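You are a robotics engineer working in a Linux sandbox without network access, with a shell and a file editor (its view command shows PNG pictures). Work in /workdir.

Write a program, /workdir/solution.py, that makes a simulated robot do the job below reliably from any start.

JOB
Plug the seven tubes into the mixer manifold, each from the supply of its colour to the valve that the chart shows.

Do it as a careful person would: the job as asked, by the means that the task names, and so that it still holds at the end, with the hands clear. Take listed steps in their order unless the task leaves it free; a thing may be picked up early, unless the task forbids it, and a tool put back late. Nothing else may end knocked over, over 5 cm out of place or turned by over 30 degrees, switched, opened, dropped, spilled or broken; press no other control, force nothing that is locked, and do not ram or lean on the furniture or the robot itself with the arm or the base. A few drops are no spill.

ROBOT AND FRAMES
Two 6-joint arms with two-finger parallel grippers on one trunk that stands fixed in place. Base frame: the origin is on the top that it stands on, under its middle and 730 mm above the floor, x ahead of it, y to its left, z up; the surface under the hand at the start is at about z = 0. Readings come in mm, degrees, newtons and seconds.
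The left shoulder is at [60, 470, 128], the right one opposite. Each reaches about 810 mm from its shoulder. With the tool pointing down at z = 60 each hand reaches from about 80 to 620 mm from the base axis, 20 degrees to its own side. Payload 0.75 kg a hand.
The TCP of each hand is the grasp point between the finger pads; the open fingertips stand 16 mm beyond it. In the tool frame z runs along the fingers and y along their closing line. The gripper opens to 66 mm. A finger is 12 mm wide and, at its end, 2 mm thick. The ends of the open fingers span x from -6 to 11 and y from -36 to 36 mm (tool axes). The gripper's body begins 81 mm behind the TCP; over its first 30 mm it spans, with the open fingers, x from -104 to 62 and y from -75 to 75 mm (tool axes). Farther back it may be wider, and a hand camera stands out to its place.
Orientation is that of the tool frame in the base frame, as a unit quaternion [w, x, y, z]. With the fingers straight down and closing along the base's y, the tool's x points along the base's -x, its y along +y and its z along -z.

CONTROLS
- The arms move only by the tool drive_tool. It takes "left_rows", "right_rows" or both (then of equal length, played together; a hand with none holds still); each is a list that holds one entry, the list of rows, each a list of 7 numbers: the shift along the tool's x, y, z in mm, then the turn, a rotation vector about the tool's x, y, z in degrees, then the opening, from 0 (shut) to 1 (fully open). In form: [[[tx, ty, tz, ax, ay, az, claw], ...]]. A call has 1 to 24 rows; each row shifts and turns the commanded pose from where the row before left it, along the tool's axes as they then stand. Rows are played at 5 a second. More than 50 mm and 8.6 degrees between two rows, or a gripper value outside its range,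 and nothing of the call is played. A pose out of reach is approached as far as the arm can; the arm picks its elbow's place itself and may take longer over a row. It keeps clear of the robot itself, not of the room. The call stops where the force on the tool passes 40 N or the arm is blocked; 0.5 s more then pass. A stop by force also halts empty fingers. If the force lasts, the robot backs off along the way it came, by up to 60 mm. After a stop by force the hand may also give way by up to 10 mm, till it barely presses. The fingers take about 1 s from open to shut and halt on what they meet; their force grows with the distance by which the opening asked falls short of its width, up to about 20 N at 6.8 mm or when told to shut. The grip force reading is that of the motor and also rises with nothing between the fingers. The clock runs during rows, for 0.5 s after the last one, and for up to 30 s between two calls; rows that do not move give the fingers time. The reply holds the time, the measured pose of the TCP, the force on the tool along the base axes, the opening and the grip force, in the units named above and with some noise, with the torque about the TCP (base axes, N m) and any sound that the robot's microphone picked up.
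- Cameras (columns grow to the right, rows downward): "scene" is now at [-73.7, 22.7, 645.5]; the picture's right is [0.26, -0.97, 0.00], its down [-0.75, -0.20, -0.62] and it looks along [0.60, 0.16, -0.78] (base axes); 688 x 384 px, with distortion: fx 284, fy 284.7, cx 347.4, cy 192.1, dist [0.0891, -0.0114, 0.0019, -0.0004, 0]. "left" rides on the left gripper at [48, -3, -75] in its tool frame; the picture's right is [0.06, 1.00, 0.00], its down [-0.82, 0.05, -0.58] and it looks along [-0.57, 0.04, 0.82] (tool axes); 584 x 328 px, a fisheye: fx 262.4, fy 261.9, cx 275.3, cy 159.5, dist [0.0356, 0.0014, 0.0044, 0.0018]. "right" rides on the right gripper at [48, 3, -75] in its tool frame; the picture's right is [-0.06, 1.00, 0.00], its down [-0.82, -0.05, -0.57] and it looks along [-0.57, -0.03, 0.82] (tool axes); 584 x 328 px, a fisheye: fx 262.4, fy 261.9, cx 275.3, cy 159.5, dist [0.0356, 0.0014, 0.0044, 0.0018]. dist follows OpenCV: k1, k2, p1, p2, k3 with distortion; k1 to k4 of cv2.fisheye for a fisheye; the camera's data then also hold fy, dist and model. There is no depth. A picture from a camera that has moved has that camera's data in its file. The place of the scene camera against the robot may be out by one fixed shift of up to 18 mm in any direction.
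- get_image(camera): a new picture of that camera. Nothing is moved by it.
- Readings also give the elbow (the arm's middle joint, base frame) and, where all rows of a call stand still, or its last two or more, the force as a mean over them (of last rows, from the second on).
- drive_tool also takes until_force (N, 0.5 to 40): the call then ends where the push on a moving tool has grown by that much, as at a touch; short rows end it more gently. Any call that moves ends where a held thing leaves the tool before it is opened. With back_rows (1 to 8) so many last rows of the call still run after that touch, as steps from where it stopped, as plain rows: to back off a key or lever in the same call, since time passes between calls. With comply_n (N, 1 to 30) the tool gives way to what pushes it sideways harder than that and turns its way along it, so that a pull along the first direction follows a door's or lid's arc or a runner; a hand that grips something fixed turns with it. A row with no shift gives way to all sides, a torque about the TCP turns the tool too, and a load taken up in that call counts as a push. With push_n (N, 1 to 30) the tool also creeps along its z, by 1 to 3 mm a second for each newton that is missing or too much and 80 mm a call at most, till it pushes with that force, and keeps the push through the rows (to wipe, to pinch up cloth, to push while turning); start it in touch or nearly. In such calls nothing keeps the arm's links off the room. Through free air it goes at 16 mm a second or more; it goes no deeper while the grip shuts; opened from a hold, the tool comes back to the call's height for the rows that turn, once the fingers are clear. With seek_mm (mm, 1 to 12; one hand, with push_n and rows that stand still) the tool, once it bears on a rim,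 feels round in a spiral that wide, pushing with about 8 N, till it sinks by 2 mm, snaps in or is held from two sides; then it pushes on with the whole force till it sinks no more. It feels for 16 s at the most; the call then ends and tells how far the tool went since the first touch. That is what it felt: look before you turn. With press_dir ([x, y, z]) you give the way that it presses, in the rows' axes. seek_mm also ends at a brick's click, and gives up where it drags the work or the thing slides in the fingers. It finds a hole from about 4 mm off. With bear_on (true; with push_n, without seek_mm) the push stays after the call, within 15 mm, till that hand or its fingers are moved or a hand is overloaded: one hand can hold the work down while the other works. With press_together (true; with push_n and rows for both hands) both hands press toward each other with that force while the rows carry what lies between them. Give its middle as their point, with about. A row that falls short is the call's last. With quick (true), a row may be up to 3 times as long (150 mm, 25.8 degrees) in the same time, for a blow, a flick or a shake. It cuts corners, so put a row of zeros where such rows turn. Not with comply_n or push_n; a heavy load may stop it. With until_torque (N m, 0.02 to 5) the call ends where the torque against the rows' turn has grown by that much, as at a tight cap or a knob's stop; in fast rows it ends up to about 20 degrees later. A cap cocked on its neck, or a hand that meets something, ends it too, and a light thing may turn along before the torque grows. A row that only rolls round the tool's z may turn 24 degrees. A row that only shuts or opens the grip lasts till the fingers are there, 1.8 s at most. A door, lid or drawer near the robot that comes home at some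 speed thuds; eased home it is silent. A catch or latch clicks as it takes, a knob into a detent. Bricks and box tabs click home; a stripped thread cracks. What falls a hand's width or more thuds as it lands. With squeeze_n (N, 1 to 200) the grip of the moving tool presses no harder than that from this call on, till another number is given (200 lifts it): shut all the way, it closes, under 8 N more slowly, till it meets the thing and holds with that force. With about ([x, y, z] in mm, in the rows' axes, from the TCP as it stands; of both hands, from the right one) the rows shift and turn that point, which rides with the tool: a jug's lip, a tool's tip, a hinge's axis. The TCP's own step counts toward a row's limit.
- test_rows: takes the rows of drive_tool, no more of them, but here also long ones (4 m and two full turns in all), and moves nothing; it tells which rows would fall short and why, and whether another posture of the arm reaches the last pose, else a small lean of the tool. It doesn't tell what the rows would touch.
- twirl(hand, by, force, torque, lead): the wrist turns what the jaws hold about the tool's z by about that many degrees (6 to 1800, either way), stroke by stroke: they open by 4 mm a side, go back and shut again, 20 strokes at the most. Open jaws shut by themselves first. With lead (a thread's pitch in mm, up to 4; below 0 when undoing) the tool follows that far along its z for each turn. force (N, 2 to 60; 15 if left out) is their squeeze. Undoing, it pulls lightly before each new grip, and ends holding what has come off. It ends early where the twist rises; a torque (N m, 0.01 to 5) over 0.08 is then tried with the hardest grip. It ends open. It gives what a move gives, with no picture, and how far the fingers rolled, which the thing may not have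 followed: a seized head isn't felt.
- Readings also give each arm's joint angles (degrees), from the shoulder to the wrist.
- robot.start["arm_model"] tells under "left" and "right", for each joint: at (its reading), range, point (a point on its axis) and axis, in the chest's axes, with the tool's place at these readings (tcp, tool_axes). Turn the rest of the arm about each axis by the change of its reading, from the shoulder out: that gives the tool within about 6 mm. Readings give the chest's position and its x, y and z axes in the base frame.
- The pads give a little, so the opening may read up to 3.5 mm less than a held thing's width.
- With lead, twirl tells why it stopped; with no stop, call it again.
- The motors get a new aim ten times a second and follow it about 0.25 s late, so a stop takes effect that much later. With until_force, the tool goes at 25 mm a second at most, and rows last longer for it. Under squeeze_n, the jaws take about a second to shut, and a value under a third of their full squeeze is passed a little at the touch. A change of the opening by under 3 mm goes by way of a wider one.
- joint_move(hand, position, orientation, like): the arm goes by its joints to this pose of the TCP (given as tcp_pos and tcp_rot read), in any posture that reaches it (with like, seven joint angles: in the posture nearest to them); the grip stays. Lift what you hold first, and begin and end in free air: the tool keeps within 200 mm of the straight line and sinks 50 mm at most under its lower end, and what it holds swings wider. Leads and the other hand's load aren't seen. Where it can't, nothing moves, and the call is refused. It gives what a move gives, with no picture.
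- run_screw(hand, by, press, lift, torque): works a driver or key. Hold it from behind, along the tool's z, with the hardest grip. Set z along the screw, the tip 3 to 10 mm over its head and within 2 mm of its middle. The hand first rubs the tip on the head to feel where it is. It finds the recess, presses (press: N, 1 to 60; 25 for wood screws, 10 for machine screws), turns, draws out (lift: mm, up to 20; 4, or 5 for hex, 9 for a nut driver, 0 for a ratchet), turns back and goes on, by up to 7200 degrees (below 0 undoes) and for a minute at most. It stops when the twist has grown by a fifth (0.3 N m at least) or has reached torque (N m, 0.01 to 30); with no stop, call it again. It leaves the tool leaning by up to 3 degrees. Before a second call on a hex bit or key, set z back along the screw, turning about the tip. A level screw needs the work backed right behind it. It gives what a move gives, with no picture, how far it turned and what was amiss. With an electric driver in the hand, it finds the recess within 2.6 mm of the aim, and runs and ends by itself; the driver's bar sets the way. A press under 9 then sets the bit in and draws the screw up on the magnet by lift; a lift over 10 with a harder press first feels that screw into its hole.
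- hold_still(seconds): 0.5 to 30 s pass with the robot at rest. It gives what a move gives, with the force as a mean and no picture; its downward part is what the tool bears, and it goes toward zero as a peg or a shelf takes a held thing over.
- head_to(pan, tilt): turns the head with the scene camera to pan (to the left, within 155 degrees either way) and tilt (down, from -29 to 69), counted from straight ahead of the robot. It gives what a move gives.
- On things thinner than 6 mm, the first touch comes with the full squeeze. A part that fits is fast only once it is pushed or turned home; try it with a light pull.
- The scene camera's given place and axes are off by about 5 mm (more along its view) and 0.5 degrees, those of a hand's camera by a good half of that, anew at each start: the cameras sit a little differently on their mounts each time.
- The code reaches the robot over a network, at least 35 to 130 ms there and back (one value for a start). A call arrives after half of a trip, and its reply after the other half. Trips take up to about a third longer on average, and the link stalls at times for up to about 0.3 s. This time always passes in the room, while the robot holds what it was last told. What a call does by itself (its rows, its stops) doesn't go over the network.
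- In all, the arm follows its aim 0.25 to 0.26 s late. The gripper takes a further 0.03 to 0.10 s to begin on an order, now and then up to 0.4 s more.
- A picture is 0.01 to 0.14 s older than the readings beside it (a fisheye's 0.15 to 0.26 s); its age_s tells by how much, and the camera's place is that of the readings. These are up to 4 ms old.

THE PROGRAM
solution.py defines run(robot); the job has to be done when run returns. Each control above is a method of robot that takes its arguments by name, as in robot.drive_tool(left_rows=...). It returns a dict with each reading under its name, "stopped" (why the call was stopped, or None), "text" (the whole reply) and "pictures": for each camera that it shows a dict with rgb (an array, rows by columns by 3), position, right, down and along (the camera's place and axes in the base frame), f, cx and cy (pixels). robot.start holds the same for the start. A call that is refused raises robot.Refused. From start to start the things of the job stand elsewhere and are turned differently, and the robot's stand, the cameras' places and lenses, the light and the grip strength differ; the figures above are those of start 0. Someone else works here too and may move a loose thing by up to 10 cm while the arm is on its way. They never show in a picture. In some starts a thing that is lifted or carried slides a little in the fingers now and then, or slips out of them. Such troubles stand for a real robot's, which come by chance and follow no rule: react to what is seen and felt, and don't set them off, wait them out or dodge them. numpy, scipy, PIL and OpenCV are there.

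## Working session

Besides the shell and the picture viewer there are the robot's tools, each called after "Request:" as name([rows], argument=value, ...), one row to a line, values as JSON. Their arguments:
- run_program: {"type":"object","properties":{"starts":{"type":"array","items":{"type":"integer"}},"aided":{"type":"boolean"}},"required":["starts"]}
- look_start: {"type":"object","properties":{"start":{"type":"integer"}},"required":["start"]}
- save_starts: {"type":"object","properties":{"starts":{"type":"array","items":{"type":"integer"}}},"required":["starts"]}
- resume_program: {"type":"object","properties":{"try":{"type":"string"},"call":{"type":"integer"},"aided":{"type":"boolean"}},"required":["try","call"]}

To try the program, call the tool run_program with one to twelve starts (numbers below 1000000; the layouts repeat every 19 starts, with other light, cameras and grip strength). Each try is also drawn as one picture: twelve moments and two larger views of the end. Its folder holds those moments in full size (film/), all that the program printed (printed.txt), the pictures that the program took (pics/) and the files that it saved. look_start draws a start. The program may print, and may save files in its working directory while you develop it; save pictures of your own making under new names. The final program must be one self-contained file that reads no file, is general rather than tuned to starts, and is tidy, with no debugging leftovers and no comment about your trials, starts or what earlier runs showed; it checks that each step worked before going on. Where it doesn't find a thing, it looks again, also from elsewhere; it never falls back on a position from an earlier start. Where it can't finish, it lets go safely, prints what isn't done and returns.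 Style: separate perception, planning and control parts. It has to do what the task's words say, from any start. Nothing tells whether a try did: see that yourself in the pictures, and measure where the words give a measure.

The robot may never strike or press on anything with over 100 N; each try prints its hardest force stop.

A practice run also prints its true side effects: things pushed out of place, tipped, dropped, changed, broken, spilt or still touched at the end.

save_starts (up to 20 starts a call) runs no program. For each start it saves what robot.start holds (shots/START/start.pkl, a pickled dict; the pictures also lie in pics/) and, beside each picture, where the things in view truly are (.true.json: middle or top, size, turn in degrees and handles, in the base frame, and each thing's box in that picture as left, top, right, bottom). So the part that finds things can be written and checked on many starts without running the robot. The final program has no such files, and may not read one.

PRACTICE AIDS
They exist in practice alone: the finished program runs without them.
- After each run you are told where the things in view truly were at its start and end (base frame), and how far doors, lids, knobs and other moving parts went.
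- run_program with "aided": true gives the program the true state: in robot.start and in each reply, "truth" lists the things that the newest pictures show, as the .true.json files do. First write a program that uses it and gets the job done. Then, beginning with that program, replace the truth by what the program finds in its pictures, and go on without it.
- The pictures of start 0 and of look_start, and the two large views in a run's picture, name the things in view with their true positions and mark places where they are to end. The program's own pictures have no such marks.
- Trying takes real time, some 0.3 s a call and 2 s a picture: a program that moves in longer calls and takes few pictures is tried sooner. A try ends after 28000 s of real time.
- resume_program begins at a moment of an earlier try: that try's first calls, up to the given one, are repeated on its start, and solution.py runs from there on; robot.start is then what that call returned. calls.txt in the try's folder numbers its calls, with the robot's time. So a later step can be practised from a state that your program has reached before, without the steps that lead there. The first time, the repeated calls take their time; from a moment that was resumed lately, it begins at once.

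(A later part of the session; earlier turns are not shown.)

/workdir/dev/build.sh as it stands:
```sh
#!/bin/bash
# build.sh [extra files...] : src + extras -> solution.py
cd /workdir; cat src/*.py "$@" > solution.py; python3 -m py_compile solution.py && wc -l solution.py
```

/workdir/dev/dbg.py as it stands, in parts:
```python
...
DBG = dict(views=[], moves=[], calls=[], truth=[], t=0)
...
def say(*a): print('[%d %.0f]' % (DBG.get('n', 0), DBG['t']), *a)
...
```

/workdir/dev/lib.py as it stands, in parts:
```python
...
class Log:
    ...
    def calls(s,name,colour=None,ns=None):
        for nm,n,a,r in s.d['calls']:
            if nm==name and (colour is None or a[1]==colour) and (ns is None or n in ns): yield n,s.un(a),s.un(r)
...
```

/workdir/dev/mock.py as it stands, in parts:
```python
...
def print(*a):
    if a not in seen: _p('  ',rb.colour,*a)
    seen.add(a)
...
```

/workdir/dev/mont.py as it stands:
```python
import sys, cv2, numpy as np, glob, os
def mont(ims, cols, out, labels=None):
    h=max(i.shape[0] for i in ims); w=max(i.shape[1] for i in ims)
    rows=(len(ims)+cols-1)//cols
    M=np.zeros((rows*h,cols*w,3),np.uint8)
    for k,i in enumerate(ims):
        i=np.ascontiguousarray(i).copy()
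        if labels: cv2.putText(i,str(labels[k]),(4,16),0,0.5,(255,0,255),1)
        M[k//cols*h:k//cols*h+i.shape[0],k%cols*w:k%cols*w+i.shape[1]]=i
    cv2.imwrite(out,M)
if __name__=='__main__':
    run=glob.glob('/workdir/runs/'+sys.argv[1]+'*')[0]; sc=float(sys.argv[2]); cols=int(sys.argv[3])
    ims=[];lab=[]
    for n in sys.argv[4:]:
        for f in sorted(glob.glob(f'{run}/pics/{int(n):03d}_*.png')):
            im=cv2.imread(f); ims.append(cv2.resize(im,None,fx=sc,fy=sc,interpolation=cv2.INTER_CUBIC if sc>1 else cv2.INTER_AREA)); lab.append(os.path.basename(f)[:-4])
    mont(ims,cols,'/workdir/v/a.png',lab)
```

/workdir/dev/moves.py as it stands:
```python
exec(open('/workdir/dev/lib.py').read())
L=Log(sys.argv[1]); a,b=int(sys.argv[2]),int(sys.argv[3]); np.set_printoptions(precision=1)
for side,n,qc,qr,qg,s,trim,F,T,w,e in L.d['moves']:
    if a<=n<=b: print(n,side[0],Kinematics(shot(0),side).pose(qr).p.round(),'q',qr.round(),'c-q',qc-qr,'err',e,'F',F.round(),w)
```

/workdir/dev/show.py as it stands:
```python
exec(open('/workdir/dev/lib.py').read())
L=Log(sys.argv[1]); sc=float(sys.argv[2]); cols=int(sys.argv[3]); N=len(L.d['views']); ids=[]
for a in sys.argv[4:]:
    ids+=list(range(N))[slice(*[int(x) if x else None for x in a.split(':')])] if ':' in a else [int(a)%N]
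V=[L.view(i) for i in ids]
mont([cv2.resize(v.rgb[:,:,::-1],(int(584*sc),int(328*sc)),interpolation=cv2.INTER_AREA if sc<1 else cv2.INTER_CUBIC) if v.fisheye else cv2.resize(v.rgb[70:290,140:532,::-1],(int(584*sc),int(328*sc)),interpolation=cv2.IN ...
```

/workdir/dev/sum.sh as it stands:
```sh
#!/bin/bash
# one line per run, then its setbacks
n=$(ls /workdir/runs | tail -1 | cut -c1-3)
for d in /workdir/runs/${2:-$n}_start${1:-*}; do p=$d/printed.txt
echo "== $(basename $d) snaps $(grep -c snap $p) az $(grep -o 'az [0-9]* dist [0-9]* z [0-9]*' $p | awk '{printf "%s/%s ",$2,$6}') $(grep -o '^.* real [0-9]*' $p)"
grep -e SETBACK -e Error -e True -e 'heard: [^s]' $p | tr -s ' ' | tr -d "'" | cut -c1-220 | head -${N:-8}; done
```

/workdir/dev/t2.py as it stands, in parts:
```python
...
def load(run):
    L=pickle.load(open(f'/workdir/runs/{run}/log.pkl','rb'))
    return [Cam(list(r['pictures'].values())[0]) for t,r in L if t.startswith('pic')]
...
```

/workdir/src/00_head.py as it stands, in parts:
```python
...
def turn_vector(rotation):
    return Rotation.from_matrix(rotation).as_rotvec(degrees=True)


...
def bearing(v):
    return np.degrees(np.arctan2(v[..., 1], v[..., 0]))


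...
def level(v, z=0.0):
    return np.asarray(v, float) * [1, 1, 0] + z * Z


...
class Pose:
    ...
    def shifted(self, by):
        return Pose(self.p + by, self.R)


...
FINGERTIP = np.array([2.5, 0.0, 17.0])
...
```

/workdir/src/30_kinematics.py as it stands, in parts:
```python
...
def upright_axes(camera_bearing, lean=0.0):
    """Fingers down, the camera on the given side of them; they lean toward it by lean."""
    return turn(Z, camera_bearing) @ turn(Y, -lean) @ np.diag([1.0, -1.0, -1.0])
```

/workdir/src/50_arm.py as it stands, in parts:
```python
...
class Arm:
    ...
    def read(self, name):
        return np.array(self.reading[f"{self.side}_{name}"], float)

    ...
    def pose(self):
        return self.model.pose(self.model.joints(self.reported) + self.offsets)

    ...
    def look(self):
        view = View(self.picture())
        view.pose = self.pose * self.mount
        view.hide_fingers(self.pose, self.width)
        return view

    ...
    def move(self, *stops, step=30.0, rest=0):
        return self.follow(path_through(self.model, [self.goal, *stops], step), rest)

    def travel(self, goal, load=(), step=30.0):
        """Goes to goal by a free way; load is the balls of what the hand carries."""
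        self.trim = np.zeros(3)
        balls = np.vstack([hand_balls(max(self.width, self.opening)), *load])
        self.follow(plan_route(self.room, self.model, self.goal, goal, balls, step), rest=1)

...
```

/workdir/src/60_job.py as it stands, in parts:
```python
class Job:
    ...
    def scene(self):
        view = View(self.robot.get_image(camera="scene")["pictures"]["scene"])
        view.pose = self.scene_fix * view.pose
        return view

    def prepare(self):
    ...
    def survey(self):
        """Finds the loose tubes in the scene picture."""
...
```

Request:
run_program(starts=[2,14,8,5,12,11,10,4], aided=true)

```text
start 2: the program ran to its end; ended at 1015 s after 641 calls; force stops 0; side effects: none; picture: runs/018_start2/film.png
truly, at the start (base frame, mm): brown tube middle [285.0, 392.0, 24.0]; brown plug middle [223.0, 496.0, 8.0], turned -149.0 degrees; brown plug middle [345.0, 287.0, 42.0], turned -151.0 degrees; white tube middle [340.0, -124.0, 5.0]; white plug middle [221.0, -99.0, 7.0], turned 78.0 degrees; white plug middle [460.0, -149.0, 7.0], turned 78.0 degrees; yellow tube middle [305.0, 405.0, 11.0]; yellow plug middle [199.0, 345.0, 8.0], turned -61.0 degrees; yellow plug middle [410.0, 467.0, 7.0], turned -59.0 degrees; green tube middle [389.0, 1.0, 5.0]; green plug middle [267.0, 5.0, 7.0], turned 88.0 degrees; green plug middle [510.0, -3.0, 7.0], turned 88.0 degrees; orange tube middle [367.0, 387.0, 6.0]; orange plug middle [245.0, 392.0, 8.0], turned -4.0 degrees; orange plug middle [489.0, 375.0, 8.0], turned 174.0 degrees; blue tube middle [288.0, -24.0, 5.0]
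truly, at the end (base frame, mm): brown tube middle [383.0, 269.0, 105.0]; brown plug middle [349.0, 227.0, 41.0], turned -135.0 degrees; brown plug middle [415.0, 308.0, 41.0], turned -45.0 degrees; white tube middle [378.0, 285.0, 105.0]; white plug middle [418.0, 270.0, 40.0], turned -179.0 degrees; white plug middle [343.0, 302.0, 40.0], turned -19.0 degrees; yellow tube middle [388.0, 210.0, 106.0]; yellow plug middle [352.0, 189.0, 40.0], turned -133.0 degrees; yellow plug middle [421.0, 232.0, 40.0], turned -88.0 degrees; green tube middle [388.0, 230.0, 103.0]; green plug middle [424.0, 195.0, 40.0], turned 134.0 degrees; green plug middle [346.0, 264.0, 40.0], turned 49.0 degrees; orange tube middle [395.0, 117.0, 105.0]; orange plug middle [361.0, 76.0, 40.0], turned -174.0 degrees; orange plug middle [427.0, 156.0, 41.0], turned 1.0 degrees; blue tube middle [390.0, 133.0, 105.0]

start 14: the program ran to its end; ended at 1848 s after 1164 calls; force stops 2, the hardest at 40 N; side effects: none; picture: runs/018_start14/film.png
truly, at the start (base frame, mm): brown tube middle [288.0, 309.0, 30.0]; brown plug middle [224.0, 210.0, 11.0], turned 138.0 degrees; brown plug middle [355.0, 407.0, 11.0], turned 152.0 degrees; white tube middle [405.0, -131.0, 5.0]; white plug middle [284.0, -126.0, 7.0], turned 87.0 degrees; white plug middle [527.0, -137.0, 7.0], turned 87.0 degrees; yellow tube middle [307.0, 474.0, 5.0]; yellow plug middle [192.0, 433.0, 7.0], turned 110.0 degrees; yellow plug middle [422.0, 516.0, 7.0], turned 110.0 degrees; green tube middle [375.0, 18.0, 24.0]; green plug middle [266.0, 69.0, 43.0], turned 67.0 degrees; green plug middle [486.0, -30.0, 9.0], turned 69.0 degrees; orange tube middle [382.0, 397.0, 5.0]; orange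 plug middle [261.0, 406.0, 8.0], turned 84.0 degrees; orange plug middle [504.0, 390.0, 7.0], turned 88.0 degrees; blue tube middle [362.0, 10.0, 4.0]
truly, at the end (base frame, mm): brown tube middle [341.0, 248.0, 99.0]; brown plug middle [288.0, 220.0, 41.0], turned -177.0 degrees; brown plug middle [378.0, 275.0, 41.0], turned -41.0 degrees; white tube middle [331.0, 272.0, 106.0]; white plug middle [367.0, 239.0, 41.0], turned -137.0 degrees; white plug middle [307.0, 294.0, 41.0], turned -82.0 degrees; yellow tube middle [324.0, 185.0, 89.0]; yellow plug middle [278.0, 184.0, 42.0], turned -156.0 degrees; yellow plug middle [358.0, 202.0, 41.0], turned -24.0 degrees; green tube middle [140.0, 138.0, 8.0]; green plug middle [185.0, 249.0, 9.0], turned -27.0 degrees; green plug middle [102.0, 22.0, 7.0], turned -17.0 degrees; orange tube middle [291.0, 106.0, 106.0]; orange plug middle [249.0, 74.0, 43.0], turned -134.0 degrees; orange plug middle [338.0, 128.0, 42.0], turned -43.0 degrees; blue tube middle [335.0, -22.0, 5.0]

start 8: the program ran to its end; ended at 1139 s after 719 calls; force stops 1, the hardest at 40 N; side effects: none; picture: runs/018_start8/film.png
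truly, at the start (base frame, mm): brown tube middle [220.0, 338.0, 6.0]; brown plug middle [109.0, 288.0, 7.0], turned 114.0 degrees; brown plug middle [331.0, 388.0, 8.0], turned 115.0 degrees; white tube middle [267.0, -118.0, 6.0]; white plug middle [160.0, -176.0, 7.0], turned 118.0 degrees; white plug middle [374.0, -58.0, 8.0], turned 120.0 degrees; yellow tube middle [409.0, 530.0, 5.0]; yellow plug middle [287.0, 522.0, 7.0], turned 94.0 degrees; yellow plug middle [531.0, 538.0, 7.0], turned 94.0 degrees; green tube middle [329.0, 115.0, 6.0]; green plug middle [207.0, 115.0, 21.0], turned 89.0 degrees; green plug middle [453.0, 115.0, 18.0], turned 94.0 degrees; orange tube middle [315.0, 374.0, 5.0]; orange plug middle [193.0, 379.0, 7.0], turned 88.0 degrees; orange plug middle [437.0, 369.0, 7.0], turned 88.0 degrees; blue tube middle [331.0, -79.0, 5.0]
truly, at the end (base frame, mm): brown tube middle [337.0, 270.0, 105.0]; brown plug middle [297.0, 231.0, 42.0], turned 149.0 degrees; brown plug middle [372.0, 304.0, 40.0], turned 0.0 degrees; white tube middle [333.0, 286.0, 105.0]; white plug middle [371.0, 266.0, 41.0], turned 179.0 degrees; white plug middle [299.0, 307.0, 40.0], turned 4.0 degrees; yellow tube middle [333.0, 213.0, 108.0]; yellow plug middle [295.0, 193.0, 42.0], turned -135.0 degrees; yellow plug middle [369.0, 228.0, 42.0], turned -46.0 degrees; green tube middle [331.0, 115.0, 3.0]; green plug middle [209.0, 115.0, 10.0], turned 97.0 degrees; green plug middle [453.0, 114.0, 9.0], turned 92.0 degrees; orange tube middle [330.0, 114.0, 109.0]; orange plug middle [291.0, 79.0, 45.0], turned 40.0 degrees; orange plug middle [366.0, 152.0, 43.0], turned 136.0 degrees; blue tube middle [325.0, 133.0, 109.0]

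start 5: the program ran to its end; ended at 1048 s after 654 calls; force stops 2, the hardest at 40 N; side effects: none; picture: runs/018_start5/film.png
truly, at the start (base frame, mm): brown tube middle [194.0, 357.0, 6.0]; brown plug middle [82.0, 309.0, 7.0], turned 115.0 degrees; brown plug middle [310.0, 397.0, 7.0], turned 109.0 degrees; white tube middle [284.0, -105.0, 5.0]; white plug middle [162.0, -110.0, 7.0], turned 92.0 degrees; white plug middle [406.0, -101.0, 7.0], turned 92.0 degrees; yellow tube middle [322.0, 554.0, 5.0]; yellow plug middle [201.0, 569.0, 7.0], turned 83.0 degrees; yellow plug middle [443.0, 539.0, 7.0], turned 83.0 degrees; green tube middle [238.0, 20.0, 5.0]; green plug middle [116.0, 35.0, 7.0], turned 83.0 degrees; green plug middle [359.0, 6.0, 7.0], turned 83.0 degrees; orange tube middle [206.0, 354.0, 9.0]; orange plug middle [84.0, 346.0, 8.0], turned 95.0 degrees; orange plug middle [328.0, 357.0, 8.0], turned 90.0 degrees; blue tube middle [281.0, -41.0, 5.0]
truly, at the end (base frame, mm): brown tube middle [274.0, 255.0, 105.0]; brown plug middle [235.0, 220.0, 40.0], turned 146.0 degrees; brown plug middle [313.0, 289.0, 41.0], turned 1.0 degrees; white tube middle [270.0, 272.0, 105.0]; white plug middle [310.0, 251.0, 40.0], turned -135.0 degrees; white plug middle [241.0, 295.0, 40.0], turned -92.0 degrees; yellow tube middle [271.0, 198.0, 107.0]; yellow plug middle [231.0, 182.0, 41.0], turned -134.0 degrees; yellow plug middle [307.0, 213.0, 41.0], turned -44.0 degrees; green tube middle [274.0, 215.0, 103.0]; green plug middle [303.0, 175.0, 40.0], turned -136.0 degrees; green plug middle [238.0, 257.0, 40.0], turned -36.0 degrees; orange tube middle [261.0, 105.0, 105.0]; orange plug middle [221.0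, 69.0, 40.0], turned 140.0 degrees; orange plug middle [300.0, 137.0, 40.0], turned 3.0 degrees; blue tube middle [255.0, 121.0, 105.0]

start 12: the program ran to its end; ended at 1024 s after 631 calls; force stops 0; side effects: none; picture: runs/018_start12/film.png
truly, at the start (base frame, mm): brown tube middle [307.0, 444.0, 5.0]; brown plug middle [192.0, 485.0, 7.0], turned 70.0 degrees; brown plug middle [421.0, 401.0, 7.0], turned 70.0 degrees; white tube middle [403.0, -107.0, 5.0]; white plug middle [286.0, -140.0, 7.0], turned 105.0 degrees; white plug middle [520.0, -73.0, 7.0], turned 105.0 degrees; yellow tube middle [472.0, 530.0, 5.0]; yellow plug middle [350.0, 536.0, 7.0], turned 86.0 degrees; yellow plug middle [594.0, 529.0, 7.0], turned 91.0 degrees; green tube middle [391.0, 14.0, 5.0]; green plug middle [269.0, 21.0, 7.0], turned 86.0 degrees; green plug middle [512.0, 6.0, 7.0], turned 86.0 degrees; orange tube middle [380.0, 347.0, 5.0]; orange plug middle [259.0, 332.0, 7.0], turned 97.0 degrees; orange plug middle [501.0, 361.0, 7.0], turned 97.0 degrees; blue tube middle [363.0, -87.0, 7.0]
truly, at the end (base frame, mm): brown tube middle [402.0, 256.0, 104.0]; brown plug middle [363.0, 218.0, 40.0], turned -160.0 degrees; brown plug middle [439.0, 289.0, 40.0], turned -39.0 degrees; white tube middle [398.0, 272.0, 105.0]; white plug middle [437.0, 252.0, 40.0], turned -177.0 degrees; white plug middle [367.0, 294.0, 41.0], turned -29.0 degrees; yellow tube middle [399.0, 198.0, 106.0]; yellow plug middle [360.0, 180.0, 40.0], turned -133.0 degrees; yellow plug middle [435.0, 214.0, 40.0], turned -43.0 degrees; green tube middle [402.0, 216.0, 103.0]; green plug middle [433.0, 176.0, 40.0], turned 178.0 degrees; green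 plug middle [365.0, 256.0, 40.0], turned -2.0 degrees; orange tube middle [392.0, 104.0, 105.0]; orange plug middle [354.0, 67.0, 41.0], turned -134.0 degrees; orange plug middle [430.0, 137.0, 40.0], turned -43.0 degrees; blue tube middle [388.0, 120.0, 105.0]

start 11: the program ran to its end; ended at 1008 s after 611 calls; force stops 0; side effects: none; picture: runs/018_start11/film.png
truly, at the start (base frame, mm): brown tube middle [319.0, 376.0, 5.0]; brown plug middle [221.0, 303.0, 7.0], turned 127.0 degrees; brown plug middle [418.0, 446.0, 7.0], turned 124.0 degrees; white tube middle [451.0, -126.0, 5.0]; white plug middle [334.0, -92.0, 7.0], turned 74.0 degrees; white plug middle [568.0, -160.0, 7.0], turned 74.0 degrees; yellow tube middle [469.0, 476.0, 5.0]; yellow plug middle [347.0, 475.0, 7.0], turned 90.0 degrees; yellow plug middle [591.0, 476.0, 7.0], turned 90.0 degrees; green tube middle [307.0, 13.0, 5.0]; green plug middle [185.0, 16.0, 7.0], turned 89.0 degrees; green plug middle [429.0, 10.0, 7.0], turned 89.0 degrees; orange tube middle [353.0, 419.0, 9.0]; orange plug middle [264.0, 502.0, 7.0], turned -134.0 degrees; orange plug middle [449.0, 345.0, 7.0], turned -126.0 degrees; blue tube middle [297.0, -42.0, 5.0]
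truly, at the end (base frame, mm): brown tube middle [371.0, 272.0, 105.0]; brown plug middle [334.0, 232.0, 40.0], turned -164.0 degrees; brown plug middle [405.0, 309.0, 40.0], turned -43.0 degrees; white tube middle [366.0, 289.0, 105.0]; white plug middle [406.0, 271.0, 40.0], turned -178.0 degrees; white plug middle [332.0, 308.0, 40.0], turned -36.0 degrees; yellow tube middle [372.0, 215.0, 106.0]; yellow plug middle [335.0, 194.0, 40.0], turned -178.0 degrees; yellow plug middle [406.0, 233.0, 40.0], turned -42.0 degrees; green tube middle [374.0, 233.0, 103.0]; green plug middle [407.0, 195.0, 40.0], turned 136.0 degrees; green plug middle [333.0, 270.0, 40.0], turned 44.0 degrees; orange tube middle [374.0, 115.0, 106.0]; orange plug middle [338.0, 80.0, 41.0], turned -104.0 degrees; orange plug middle [407.0, 156.0, 41.0], turned -86.0 degrees; blue tube middle [369.0, 135.0, 105.0]

start 10: the program ran to its end; ended at 961 s after 627 calls; force stops 0; side effects: none; picture: runs/018_start10/film.png
truly, at the start (base frame, mm): brown tube middle [457.0, 434.0, 5.0]; brown plug middle [335.0, 423.0, 7.0], turned 95.0 degrees; brown plug middle [578.0, 444.0, 7.0], turned 95.0 degrees; white tube middle [465.0, -65.0, 5.0]; white plug middle [344.0, -77.0, 7.0], turned 95.0 degrees; white plug middle [587.0, -54.0, 7.0], turned 95.0 degrees; yellow tube middle [443.0, 509.0, 5.0]; yellow plug middle [321.0, 515.0, 7.0], turned 86.0 degrees; yellow plug middle [565.0, 507.0, 7.0], turned 90.0 degrees; green tube middle [316.0, 39.0, 6.0]; green plug middle [211.0, 100.0, 7.0], turned 58.0 degrees; green plug middle [428.0, -9.0, 7.0], turned 68.0 degrees; orange tube middle [321.0, 351.0, 5.0]; orange plug middle [200.0, 349.0, 7.0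], turned 91.0 degrees; orange plug middle [443.0, 353.0, 7.0], turned 91.0 degrees; blue tube middle [259.0, -13.0, 5.0]
truly, at the end (base frame, mm): brown tube middle [376.0, 262.0, 105.0]; brown plug middle [341.0, 221.0, 40.0], turned 151.0 degrees; brown plug middle [408.0, 300.0, 41.0], turned -34.0 degrees; white tube middle [370.0, 278.0, 106.0]; white plug middle [411.0, 262.0, 41.0], turned -167.0 degrees; white plug middle [336.0, 296.0, 41.0], turned -15.0 degrees; yellow tube middle [379.0, 205.0, 107.0]; yellow plug middle [343.0, 183.0, 41.0], turned -150.0 degrees; yellow plug middle [413.0, 224.0, 41.0], turned -32.0 degrees; green tube middle [381.0, 224.0, 103.0]; green plug middle [415.0, 187.0, 40.0], turned -168.0 degrees; green plug middle [339.0, 259.0, 40.0], turned -1.0 degrees; orange tube middle [385.0, 109.0, 105.0]; orange plug middle [350.0, 69.0, 40.0], turned -101.0 degrees; orange plug middle [417.0, 148.0, 40.0], turned -73.0 degrees; blue tube middle [378.0, 127.0, 106.0]

start 4: the program ran to its end; ended at 1214 s after 756 calls; force stops 0; side effects: none; picture: runs/018_start4/film.png
truly, at the start (base frame, mm): brown tube middle [315.0, 451.0, 5.0]; brown plug middle [206.0, 506.0, 7.0], turned 62.0 degrees; brown plug middle [425.0, 397.0, 7.0], turned 65.0 degrees; white tube middle [373.0, -126.0, 5.0]; white plug middle [253.0, -148.0, 7.0], turned 100.0 degrees; white plug middle [493.0, -104.0, 7.0], turned 100.0 degrees; yellow tube middle [307.0, 462.0, 8.0]; yellow plug middle [229.0, 369.0, 8.0], turned -38.0 degrees; yellow plug middle [392.0, 550.0, 8.0], turned -46.0 degrees; green tube middle [347.0, 21.0, 5.0]; green plug middle [225.0, 32.0, 7.0], turned 85.0 degrees; green plug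 middle [468.0, 10.0, 7.0], turned 85.0 degrees; orange tube middle [385.0, 368.0, 5.0]; orange plug middle [263.0, 367.0, 7.0], turned 91.0 degrees; orange plug middle [507.0, 368.0, 7.0], turned 90.0 degrees; blue tube middle [271.0, -2.0, 5.0]
truly, at the end (base frame, mm): brown tube middle [361.0, 268.0, 104.0]; brown plug middle [331.0, 224.0, 40.0], turned -167.0 degrees; brown plug middle [387.0, 312.0, 41.0], turned -43.0 degrees; white tube middle [352.0, 284.0, 106.0]; white plug middle [395.0, 275.0, 41.0], turned -180.0 degrees; white plug middle [316.0, 298.0, 40.0], turned -6.0 degrees; yellow tube middle [371.0, 214.0, 106.0]; yellow plug middle [339.0, 186.0, 41.0], turned 152.0 degrees; yellow plug middle [402.0, 238.0, 40.0], turned 0.0 degrees; green tube middle [370.0, 231.0, 103.0]; green plug middle [410.0, 201.0, 41.0], turned 133.0 degrees; green plug middle [324.0, 260.0, 40.0], turned 73.0 degrees; orange tube middle [390.0, 120.0, 105.0]; orange plug middle [362.0, 75.0, 40.0], turned -178.0 degrees; orange plug middle [417.0, 163.0, 40.0], turned 3.0 degrees; blue tube middle [382.0, 136.0, 105.0]
```

```bash
cd /workdir; sed -i "s/tr -d \"'\" | cut -c1-220/tr -d \"'\" | sed 's\/SETBACK \/\/;s\/(the readings.*measured one\/\/;s\/the left arm fell short: \/\/;s\/connect, attempt, \/\/' | cut -c1-190/" dev/sum.sh; N=14 bash dev/sum.sh
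```

```text
== 018_start10 snaps 14 az 183/49 183/46 181/56 188/43 177/114 186/36 162/46  [627 961] real 1083
== 018_start11 snaps 14 az 181/34 177/42 162/55 188/51 153/57 167/40 180/50  [611 1008] real 1062
== 018_start12 snaps 14 az 189/48 174/41 178/55 184/40 182/120 173/34 176/48  [631 1023] real 1072
== 018_start14 snaps 10 az 181/50 173/49 172/49 168/36 165/50  [1164 1848] real 1922
[77 143] lies_on (orange, red, True)
[187 315] [carry, move, follow, play] stopped in row 10 (left hand): the arm was blocked; the commanded pose is now the measured one [55.7 42.6 0. 57.4 -1.1 80.4 89.9]
[205 344] [carry, move, follow, play] stopped in row 9 (left hand): the arm was blocked; the commanded pose is now the measured one [55.5 45.6 0. 55.2 -0.7 80.1 93.7]
[224 375] [carry, move, follow, play] the right arm fell short: stopped in row 7 (right hand): the arm was blocked; the commanded pose is now the measured one [ -4.5 -24.6 0. 94.2 1.1 110.5 
[251 425] [carry, move, follow, play] the right arm fell short: stopped in row 8 (right hand): the arm was blocked; the commanded pose is now the measured one [ -4.4 -24.5 0. 94.2 1. 110.6 -
[277 470] [attempt, plug_supply, lay_out, carry] the fingers missed the blue tube [ -4.2 -24.2 0. 94.2 1. 110.6 -8.3]
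[366 608] lies_on (blue, green, True)
[378 626] [plug_supply, lay_out, carry, carry] the fingers missed the blue tube [ -3.8 -24.2 0. 94.1 1. 110.5 -7.7]
[387 642] lies_on (blue, green, True)
[399 659] [plug_supply, lay_out, carry, carry] the fingers missed the blue tube [ -3.8 -24.2 0. 94.1 1. 110.5 -7.7]
[408 675] lies_on (blue, green, True)
[420 693] [plug_supply, lay_out, carry, carry] the fingers missed the blue tube [ -3.8 -24.2 0. 94.1 1. 110.5 -7.7]
[429 710] lies_on (blue, green, True)
[441 727] [plug_supply, lay_out, carry, carry] the fingers missed the blue tube [ -3.8 -24.2 0. 94.1 1. 110.5 -7.7]
== 018_start2 snaps 14 az 194/54 179/38 185/57 190/44 156/51 169/38 183/52  [641 1015] real 1095
[38 77] lies_on (orange, brown, True)
[42 83] lies_on (yellow, orange, True)
== 018_start4 snaps 14 az 180/53 180/34 192/50 190/43 205/49 165/49 179/42 179/52  [756 1214] real 1352
[97 159] [plug_supply, insert] the red plug did not click in [29.9 45.7 0. 58.6 41.6 87.6 69.8]
[356 562] [plug_valve, insert] the orange plug did not find its socket [ 69.7 21.6 0. 101.6 -58.3 53.9 -73.9]
== 018_start5 snaps 14 az 188/44 146/33 160/42 184/36 178/120 160/33 176/48  [654 1048] real 1088
[58 108] [plug_supply, hover, travel, plan_route] the arm has no free way [ 89.2 -4.3 0. 107.8 -12.5 94.8 -8.8]
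[230 374] [lay_out, carry, grip, play] stopped in row 1 (left hand): the force on the tool passed its limit at 40 N  [ 27.9 -5.3 0. 141.7 -1.8 46.5 -156.9]
[567 911] [lay_out, carry, grip, play] stopped in row 1 (left hand): the force on the tool passed its limit at 40 N  [ 31.6 -13.9 0. 150.5 -1.7 46.3 -126.8]
== 018_start8 snaps 12 az 173/54 172/40 171/41 181/50 180/46 177/46  [719 1139] real 1116
[120 197] lies_on (white, blue, True)
[319 504] [attempt, plug_supply, lay_out, carry] the fingers missed the green tube [39.4 46.5 0. 54.4 11.5 93.9 37.4]
[334 528] [attempt, plug_supply, lay_out, carry] the fingers missed the green tube [39.6 46.4 0. 56.2 11.9 91.7 38.3]
[349 551] [attempt, plug_supply, lay_out, carry] the fingers missed the green tube [39.3 45.4 0. 58.2 11.9 90.5 38.5]
[364 575] [attempt, plug_supply, lay_out, carry] the fingers missed the green tube [39.3 45.6 0. 56.2 12.1 92.1 39.6]
[379 598] [attempt, plug_supply, lay_out, carry] the fingers missed the green tube [39.2 45.8 0. 57.5 12.3 90.7 39.4]
[552 877] [lay_out, carry, grip, play] stopped in row 1 (left hand): the force on the tool passed its limit at 40 N  [ 32. -13.8 0. 150.3 1.7 45.7 -118.6]
[648 1025] [attempt, plug_supply, lay_out, carry] the fingers missed the green tube [38.9 46.2 0. 56.2 12.7 91.7 40.4]
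[663 1048] [attempt, plug_supply, lay_out, carry] the fingers missed the green tube [39.2 45.8 0. 57.2 12.4 91.4 38.8]
[678 1072] [attempt, plug_supply, lay_out, carry] the fingers missed the green tube [39.3 46. 0. 58.4 11.8 89.9 36.9]
[693 1095] [attempt, plug_supply, lay_out, carry] the fingers missed the green tube [39.3 46. 0. 57. 12.3 91.4 39.2]
[708 1118] [attempt, plug_supply, lay_out, carry] the fingers missed the green tube [39.1 45.6 0. 57.2 12.6 91.5 40.7]
```

```bash
cd /workdir; cat > dev/at.py <<'E'
exec(open('/workdir/dev/lib.py').read())
L=Log(sys.argv[1]); a,b=int(sys.argv[2]),int(sys.argv[3])
print(' '.join(f"{i}:n{v['n']}{v['where'][-1][:4]}" for i,v in enumerate(L.d['views']) if a<=v['n']<=b))
E
python3 dev/at.py 018_start14 20 290; grep -e plan_carry -e lies_on runs/018_start14/printed.txt | head -24;  python3 dev/at.py 018_start8 300 335; grep plan_carry runs/018_start8/printed.txt | head -6
```

```text
6:n20cali 7:n22cali 8:n26cali 9:n28cali 10:n30cali 11:n32cali 12:n34cali 13:n36over 14:n38look 15:n40look 16:n42carr 17:n54over 18:n57look 19:n59look 20:n61carr 21:n73over 22:n75look 23:n77look 24:n79look 25:n81look 26:n84carr 27:n96over 28:n98look 29:n100look 30:n103carr 31:n115look 32:n117look 33:n121hove 34:n125take 35:n129inse 36:n131inse 37:n143over 38:n146look 39:n148look 40:n151hove 41:n155take 42:n159inse 43:n161inse 44:n175over 45:n177look 46:n179look 47:n181carr 48:n193over 49:n195look 50:n197look 51:n199carr 52:n211over 53:n213look 54:n215look 55:n218carr 56:n230over 57:n233look 58:n235look 59:n238over 60:n240look 61:n242look 62:n245carr 63:n257over 64:n260look 65:n262look 66:n265over 67:n267look 68:n269look 69:n272carr 70:n282over 71:n284look 72:n286look 73:n289carr
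[40 78] lies_on ('orange', 'brown', False)
[40 78] lies_on ('red', 'brown', False)
[40 78] plan_carry brown grip [327.5 364.6  34.9] z [  0.   0. -10.] release [476.9 502.3  23. ] over 180
[59 113] lies_on ('blue', 'green', False)
[59 113] plan_carry green grip [402.8   6.   25.4] z [  0.   0. -10.] release [411.3  -3.2  22.7] over 150
[77 143] lies_on ('brown', 'red', False)
[77 143] lies_on ('yellow', 'red', False)
[77 143] lies_on ('orange', 'red', True)
[81 148] lies_on ('brown', 'orange', False)
[81 148] lies_on ('yellow', 'orange', False)
[81 148] plan_carry orange grip [384.  394.7  17. ] z [  0.   0. -10.] release [418.9 398.7  23. ] over 120
[100 181] lies_on ('brown', 'red', False)
[100 181] lies_on ('yellow', 'red', False)
[100 181] lies_on ('orange', 'red', False)
[100 181] plan_carry red grip [303.7 404.1  17. ] z [  0.   0. -10.] release [188.2 121.8  23. ] over 120
[179 304] lies_on ('green', 'blue', False)
[179 304] plan_carry blue grip [362.6   8.7  17. ] z [  0.   0. -10.] release [191.  124.2  23. ] over 126
[197 333] lies_on ('white', 'blue', False)
[197 333] lies_on ('green', 'blue', False)
[197 333] plan_carry blue grip [368.4   0.8  17. ] z [  0.   0. -10.] release [184.5 113.1  23. ] over 126
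[215 360] lies_on ('white', 'blue', False)
[215 360] lies_on ('green', 'blue', False)
[215 360] plan_carry blue grip [363.2   0.6  26.9] z [  0.   0. -10.] release [187.6 120.2  23.2] over 120
[242 409] lies_on ('white', 'blue', False)
71:n308over 72:n310look 73:n312look 74:n314carr 75:n323over 76:n325look 77:n327look 78:n329carr
[40 78] plan_carry red grip [320.  470.5  17. ] z [  0.   0. -10.] release [180.5 137.9  23. ] over 120
[124 203] plan_carry white grip [ 266.2 -123.1   17. ] z [  0.   0. -10.] release [ 268.2 -120.    23. ] over 120
[143 237] plan_carry blue grip [330.9 -80.8  17. ] z [  0.   0. -10.] release [177.8 133.5  23.2] over 120
[230 367] plan_carry orange grip [362. 377.  17.] z [  0.   0. -10.] release [186.7 168.2  23. ] over 156
[312 494] plan_carry green grip [435.9 118.2  46.6] z [-2.6 -0.1 -9.7] release [182.1  51.8  21.8] over 204
[327 518] plan_carry green grip [433.1 118.3  37.9] z [-2.6 -0.1 -9.7] release [182.4  55.3  21.8] over 198
```

```bash
cd /workdir; python3 dev/show.py 018_start14 0.85 4 13 18 19 21 44 45 46 47 48 52 56 63; cp v/a.png v/b.png;  python3 dev/show.py 018_start8 0.85 4 1 2 13 7 71 72 73 74
```

```text
(no output)
```

View /workdir/v/b.png

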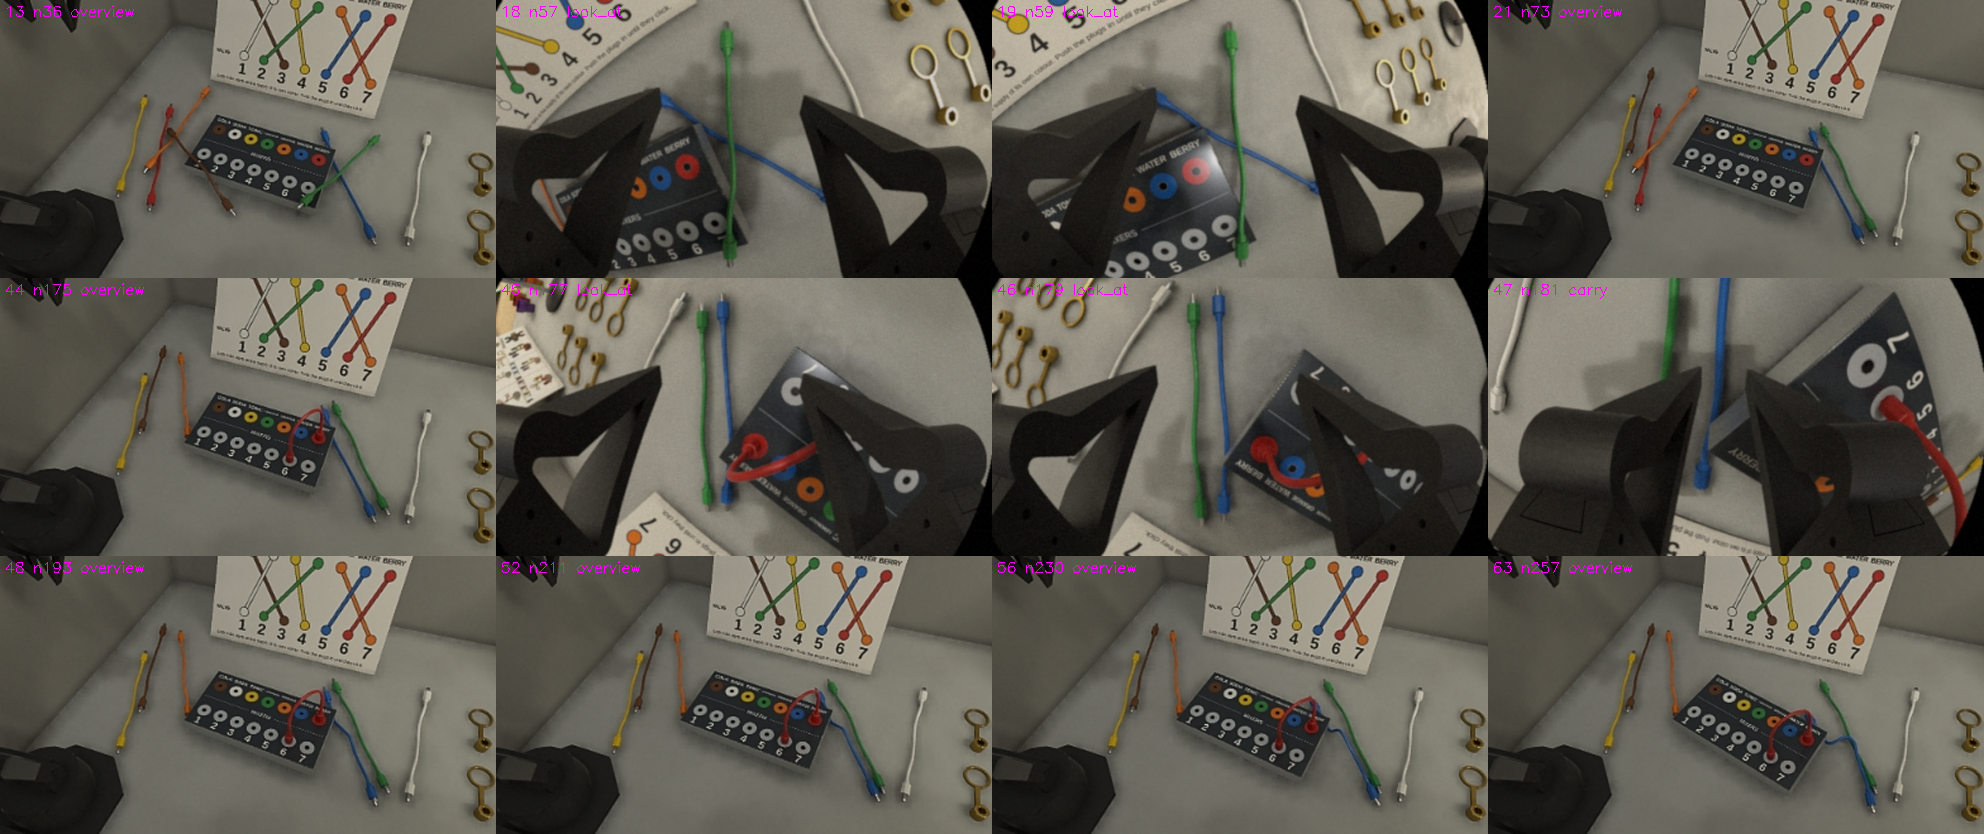

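View /workdir/v/a.png

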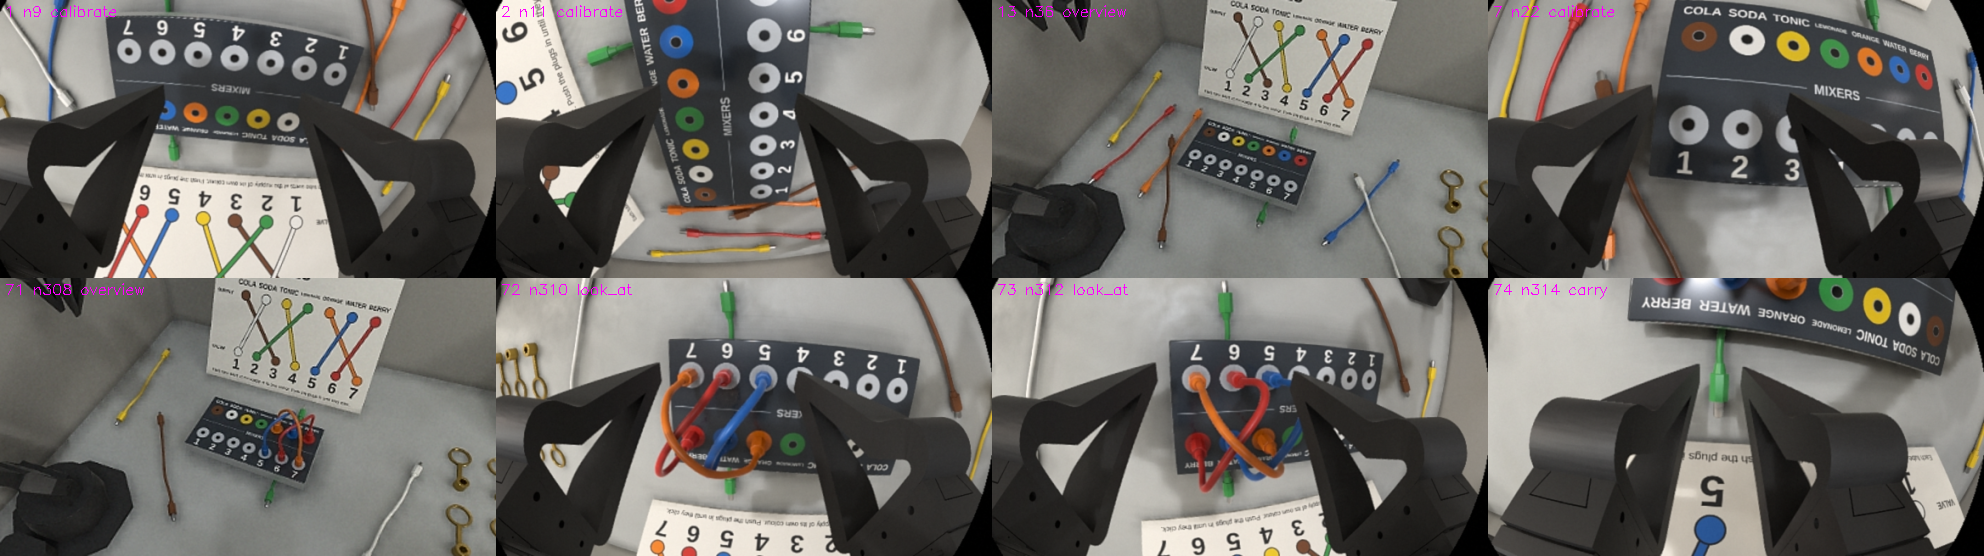

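```bash
cd /workdir; python3 dev/moves.py 018_start14 183 190; python3 dev/moves.py 018_start14 222 226; python3 - <<'E'
import json
for s in (8,14,0):
    tr=json.load(open(f'/workdir/shots/{s}/pics/000_scene.true.json')); tr=tr if isinstance(tr,list) else tr['things']
    print([t['name'] for t in tr if 'tube' not in t['name'] and 'plug' not in t['name']])
exec(open('/workdir/dev/lib.py').read())
for r in ('018_start8','018_start14'):
    L=Log(r); seen=set()
    for i,v in enumerate(L.d['views']):
        for t in v['truth']:
            if 'tube' not in t['name'] and 'plug' not in t['name'] and t['name'] not in seen: seen.add(t['name']); print(r,i,{k:x for k,x in t.items() if k!='box'})
    for n,a,_ in list(L.calls('plan_carry'))[:10]: print(n,a[0].manifold.p,turn_vector(a[0].manifold.R))
E
```

```text
183 l [363.  13.  21.] q [57. 47. 56. -1. 78. 90.] c-q [ 0.4  0.6 -0.7  0.2  0.2  0.6] err [1.  0.5 1.4] F [ 1. -1.  2.] 20.5
184 l [363.  13.  20.] q [57. 47. 57. -1. 78. 90.] c-q [ 0.4  0.6 -0.8  0.2  0.2  0.6] err [1.  0.7 1.5] F [ 1. -1.  1.] 20.5
185 l [363.  13.  18.] q [57. 47. 57. -1. 77. 90.] c-q [ 0.4  0.6 -0.8  0.2  0.2  0.6] err [0.6 0.5 1.6] F [2. 0. 2.] 20.5
186 l [363.  13.  17.] q [57. 47. 57. -1. 77. 90.] c-q [ 0.4  0.5 -0.8  0.2  0.3  0.5] err [0.6 0.3 0.6] F [-1.  1.  5.] 4.7
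188 l [354.   7.  23.] q [58. 46. 57.  0. 77. 90.] c-q [-0.7  0.8 -0.6 -0.1 -0.2 -0. ] err [-8.1 -6.1  5.1] F [-4.  3.  2.] 4.7
189 l [362.  12.  21.] q [57. 46. 57. -0. 77. 90.] c-q [ 0.2  0.6 -0.5  0.  -0.1  0.1] err [ 0.1 -1.   3.2] F [-5.  6.  1.] 30.4
190 l [361.  14.  67.] q [57. 44. 52. -0. 84. 90.] c-q [ 0.2 -1.2 -0.8  0.   0.2  0.1] err [-1.4  0.9 -1.2] F [ 0. -1. -2.] 30.4
222 r [360.   2.  27.] q [  58.   49.   52.   -2.   79. -166.] c-q [ 0.2  0.   0.3  0.9 -0.2  0.3] err [-0.5 -0.7 -0.4] F [1. 1. 2.] 20.5
223 r [360.   1.  24.] q [  58.   49.   52.   -2.   80. -166.] c-q [ 0.2 -0.3  0.3  1.1 -0.4  0.1] err [-1.2 -1.8 -3.5] F [-2. -6. -1.] 3.4
225 r [354.   7.  40.] q [  58.   48.   51.   -0.   80. -166.] c-q [-0.7  1.1 -0.2  0.2 -1.  -0.1] err [-6.2  4.5 10.8] F [-6. -8.  6.] 3.4
226 r [351.  10.  40.] q [  59.   48.   51.   -0.   80. -167.] c-q [-1.   1.1 -0.  -0.3 -1.   0.2] err [-9.4  6.9 10.7] F [-1. -1.  0.] 30.4
[]
[]
[]
40 [344.89 194.47  34.41] [-1.11  0.18 -1.23]
124 [344.5  194.41  34.13] [-1.09  0.01 -1.45]
143 [344.5  194.41  34.13] [-1.09  0.01 -1.45]
230 [344.66 194.42  34.34] [-1.09  0.07 -1.5 ]
312 [345.   194.36  35.25] [-1.14  0.1  -1.6 ]
327 [345.   194.36  35.25] [-1.14  0.1  -1.6 ]
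342 [345.   194.36  35.25] [-1.14  0.1  -1.6 ]
357 [345.   194.36  35.25] [-1.14  0.1  -1.6 ]
372 [345.   194.36  35.25] [-1.14  0.1  -1.6 ]
387 [345.   194.36  35.25] [-1.14  0.1  -1.6 ]
40 [345.33 183.22  32.92] [-0.39 -0.4  -2.4 ]
59 [345.33 183.22  32.92] [-0.39 -0.4  -2.4 ]
81 [345.33 183.22  32.92] [-0.39 -0.4  -2.4 ]
100 [345.33 183.22  32.92] [-0.39 -0.4  -2.4 ]
179 [345.18 182.85  31.58] [-0.32 -0.69 -2.38]
197 [345.18 182.85  31.58] [-0.32 -0.69 -2.38]
215 [345.18 182.85  31.58] [-0.32 -0.69 -2.38]
242 [330.49 177.53  32.27] [-0.35 -0.52 -8.63]
269 [314.78 172.24  32.52] [ -0.34  -0.59 -15.06]
286 [314.78 172.24  32.52] [ -0.34  -0.59 -15.06]
```

```bash
cd /workdir; cat > dev/x4.py <<'E'
VERBOSE=('shove',)
def shove(job,arm,x,sign,dist):
    M=job.room.manifold
    R=upright_axes(bearing(sign*M.R[:,1]),25)
    def tool(d): return Pose(level(M([x,-sign*(139-d),0]),14)-R@FINGERTIP,R)
    arm.opening=0; arm.travel(tool(-20).shifted(40*Z)); arm.move(tool(-15),step=10)
    try:
        for d in range(0,dist+1,10):
            arm.move(tool(d),step=3)
            if d%30==0: arm.look(); job.scene()
    except Setback as e: say(e)
    arm.move(arm.pose.shifted(-sign*15*Y),arm.pose.shifted(-sign*15*Y+60*Z),step=10)
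@debugged
def run(robot):
    job=DBG['job']=Job(robot); job.prepare(); tubes=job.survey(); say(job.room.manifold.p,turn_vector(job.room.manifold.R))
    tilt=turn_vector(job.room.manifold.R)[0]
    shove(job,job.right,0,1,90 if tilt<-.8 else 40)
    job.survey(); say(job.room.manifold.p,turn_vector(job.room.manifold.R))
    shove(job,job.left,0,-1,40)
    job.survey(); say(job.room.manifold.p,turn_vector(job.room.manifold.R))
E
bash dev/build.sh dev/dbg.py dev/x4.py
```

```text
1686 solution.py
```

Request:
run_program(starts=[8,0], aided=true)

```text
start 8: the program ran to its end; ended at 158 s after 89 calls; force stops 0; side effects: none; picture: runs/019_start8/film.png
truly, at the start (base frame, mm): brown tube middle [220.0, 338.0, 6.0]; brown plug middle [109.0, 288.0, 7.0], turned 114.0 degrees; brown plug middle [331.0, 388.0, 8.0], turned 115.0 degrees; white tube middle [267.0, -118.0, 6.0]; white plug middle [160.0, -176.0, 7.0], turned 118.0 degrees; white plug middle [374.0, -58.0, 8.0], turned 120.0 degrees; yellow tube middle [409.0, 530.0, 5.0]; yellow plug middle [287.0, 522.0, 7.0], turned 94.0 degrees; yellow plug middle [531.0, 538.0, 7.0], turned 94.0 degrees; green tube middle [329.0, 115.0, 6.0]; green plug middle [207.0, 115.0, 21.0], turned 89.0 degrees; green plug middle [453.0, 115.0, 18.0], turned 94.0 degrees; orange tube middle [315.0, 374.0, 5.0]; orange plug middle [193.0, 379.0, 7.0], turned 88.0 degrees; orange plug middle [437.0, 369.0, 7.0], turned 88.0 degrees; blue tube middle [331.0, -79.0, 5.0]
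truly, at the end (base frame, mm): brown tube middle [214.0, 353.0, 6.0]; brown plug middle [110.0, 288.0, 7.0], turned 123.0 degrees; brown plug middle [319.0, 415.0, 8.0], turned 120.0 degrees; white tube middle [267.0, -118.0, 6.0]; white plug middle [160.0, -176.0, 7.0], turned 118.0 degrees; white plug middle [374.0, -58.0, 8.0], turned 120.0 degrees; yellow tube middle [409.0, 530.0, 5.0]; yellow plug middle [287.0, 522.0, 7.0], turned 94.0 degrees; yellow plug middle [531.0, 538.0, 7.0], turned 94.0 degrees; green tube middle [360.0, 143.0, 3.0]; green plug middle [240.0, 120.0, 9.0], turned 6.0 degrees; green plug middle [480.0, 165.0, 10.0], turned -168.0 degrees; orange tube middle [305.0, 398.0, 5.0]; orange plug middle [184.0, 382.0, 7.0], turned 99.0 degrees; orange plug middle [427.0, 409.0, 7.0], turned 95.0 degrees; blue tube middle [331.0, -79.0, 5.0]

start 0: the program ran to its end; ended at 117 s after 64 calls; force stops 0; side effects: none; picture: runs/019_start0/film.png
truly, at the start (base frame, mm): brown tube middle [448.0, 405.0, 5.0]; brown plug middle [327.0, 399.0, 7.0], turned 94.0 degrees; brown plug middle [570.0, 409.0, 7.0], turned 91.0 degrees; white tube middle [261.0, -110.0, 5.0]; white plug middle [140.0, -128.0, 7.0], turned 98.0 degrees; white plug middle [382.0, -93.0, 7.0], turned 98.0 degrees; yellow tube middle [481.0, 481.0, 5.0]; yellow plug middle [359.0, 475.0, 7.0], turned 93.0 degrees; yellow plug middle [603.0, 487.0, 7.0], turned 93.0 degrees; green tube middle [349.0, -2.0, 5.0]; green plug middle [227.0, 1.0, 7.0], turned 89.0 degrees; green plug middle [471.0, -5.0, 7.0], turned 89.0 degrees; orange tube middle [366.0, 370.0, 5.0]; orange plug middle [244.0, 368.0, 7.0], turned 91.0 degrees; orange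 plug middle [488.0, 373.0, 7.0], turned 91.0 degrees; blue tube middle [369.0, -52.0, 5.0]
truly, at the end (base frame, mm): brown tube middle [448.0, 405.0, 5.0]; brown plug middle [327.0, 399.0, 7.0], turned 94.0 degrees; brown plug middle [570.0, 409.0, 7.0], turned 91.0 degrees; white tube middle [261.0, -110.0, 5.0]; white plug middle [140.0, -128.0, 7.0], turned 98.0 degrees; white plug middle [382.0, -93.0, 7.0], turned 98.0 degrees; yellow tube middle [481.0, 481.0, 5.0]; yellow plug middle [359.0, 475.0, 7.0], turned 93.0 degrees; yellow plug middle [603.0, 487.0, 7.0], turned 93.0 degrees; green tube middle [349.0, -2.0, 5.0]; green plug middle [227.0, 1.0, 7.0], turned 89.0 degrees; green plug middle [471.0, -5.0, 7.0], turned 89.0 degrees; orange tube middle [366.0, 370.0, 5.0]; orange plug middle [244.0, 368.0, 7.0], turned 91.0 degrees; orange plug middle [488.0, 373.0, 7.0], turned 91.0 degrees; blue tube middle [369.0, -52.0, 5.0]
```

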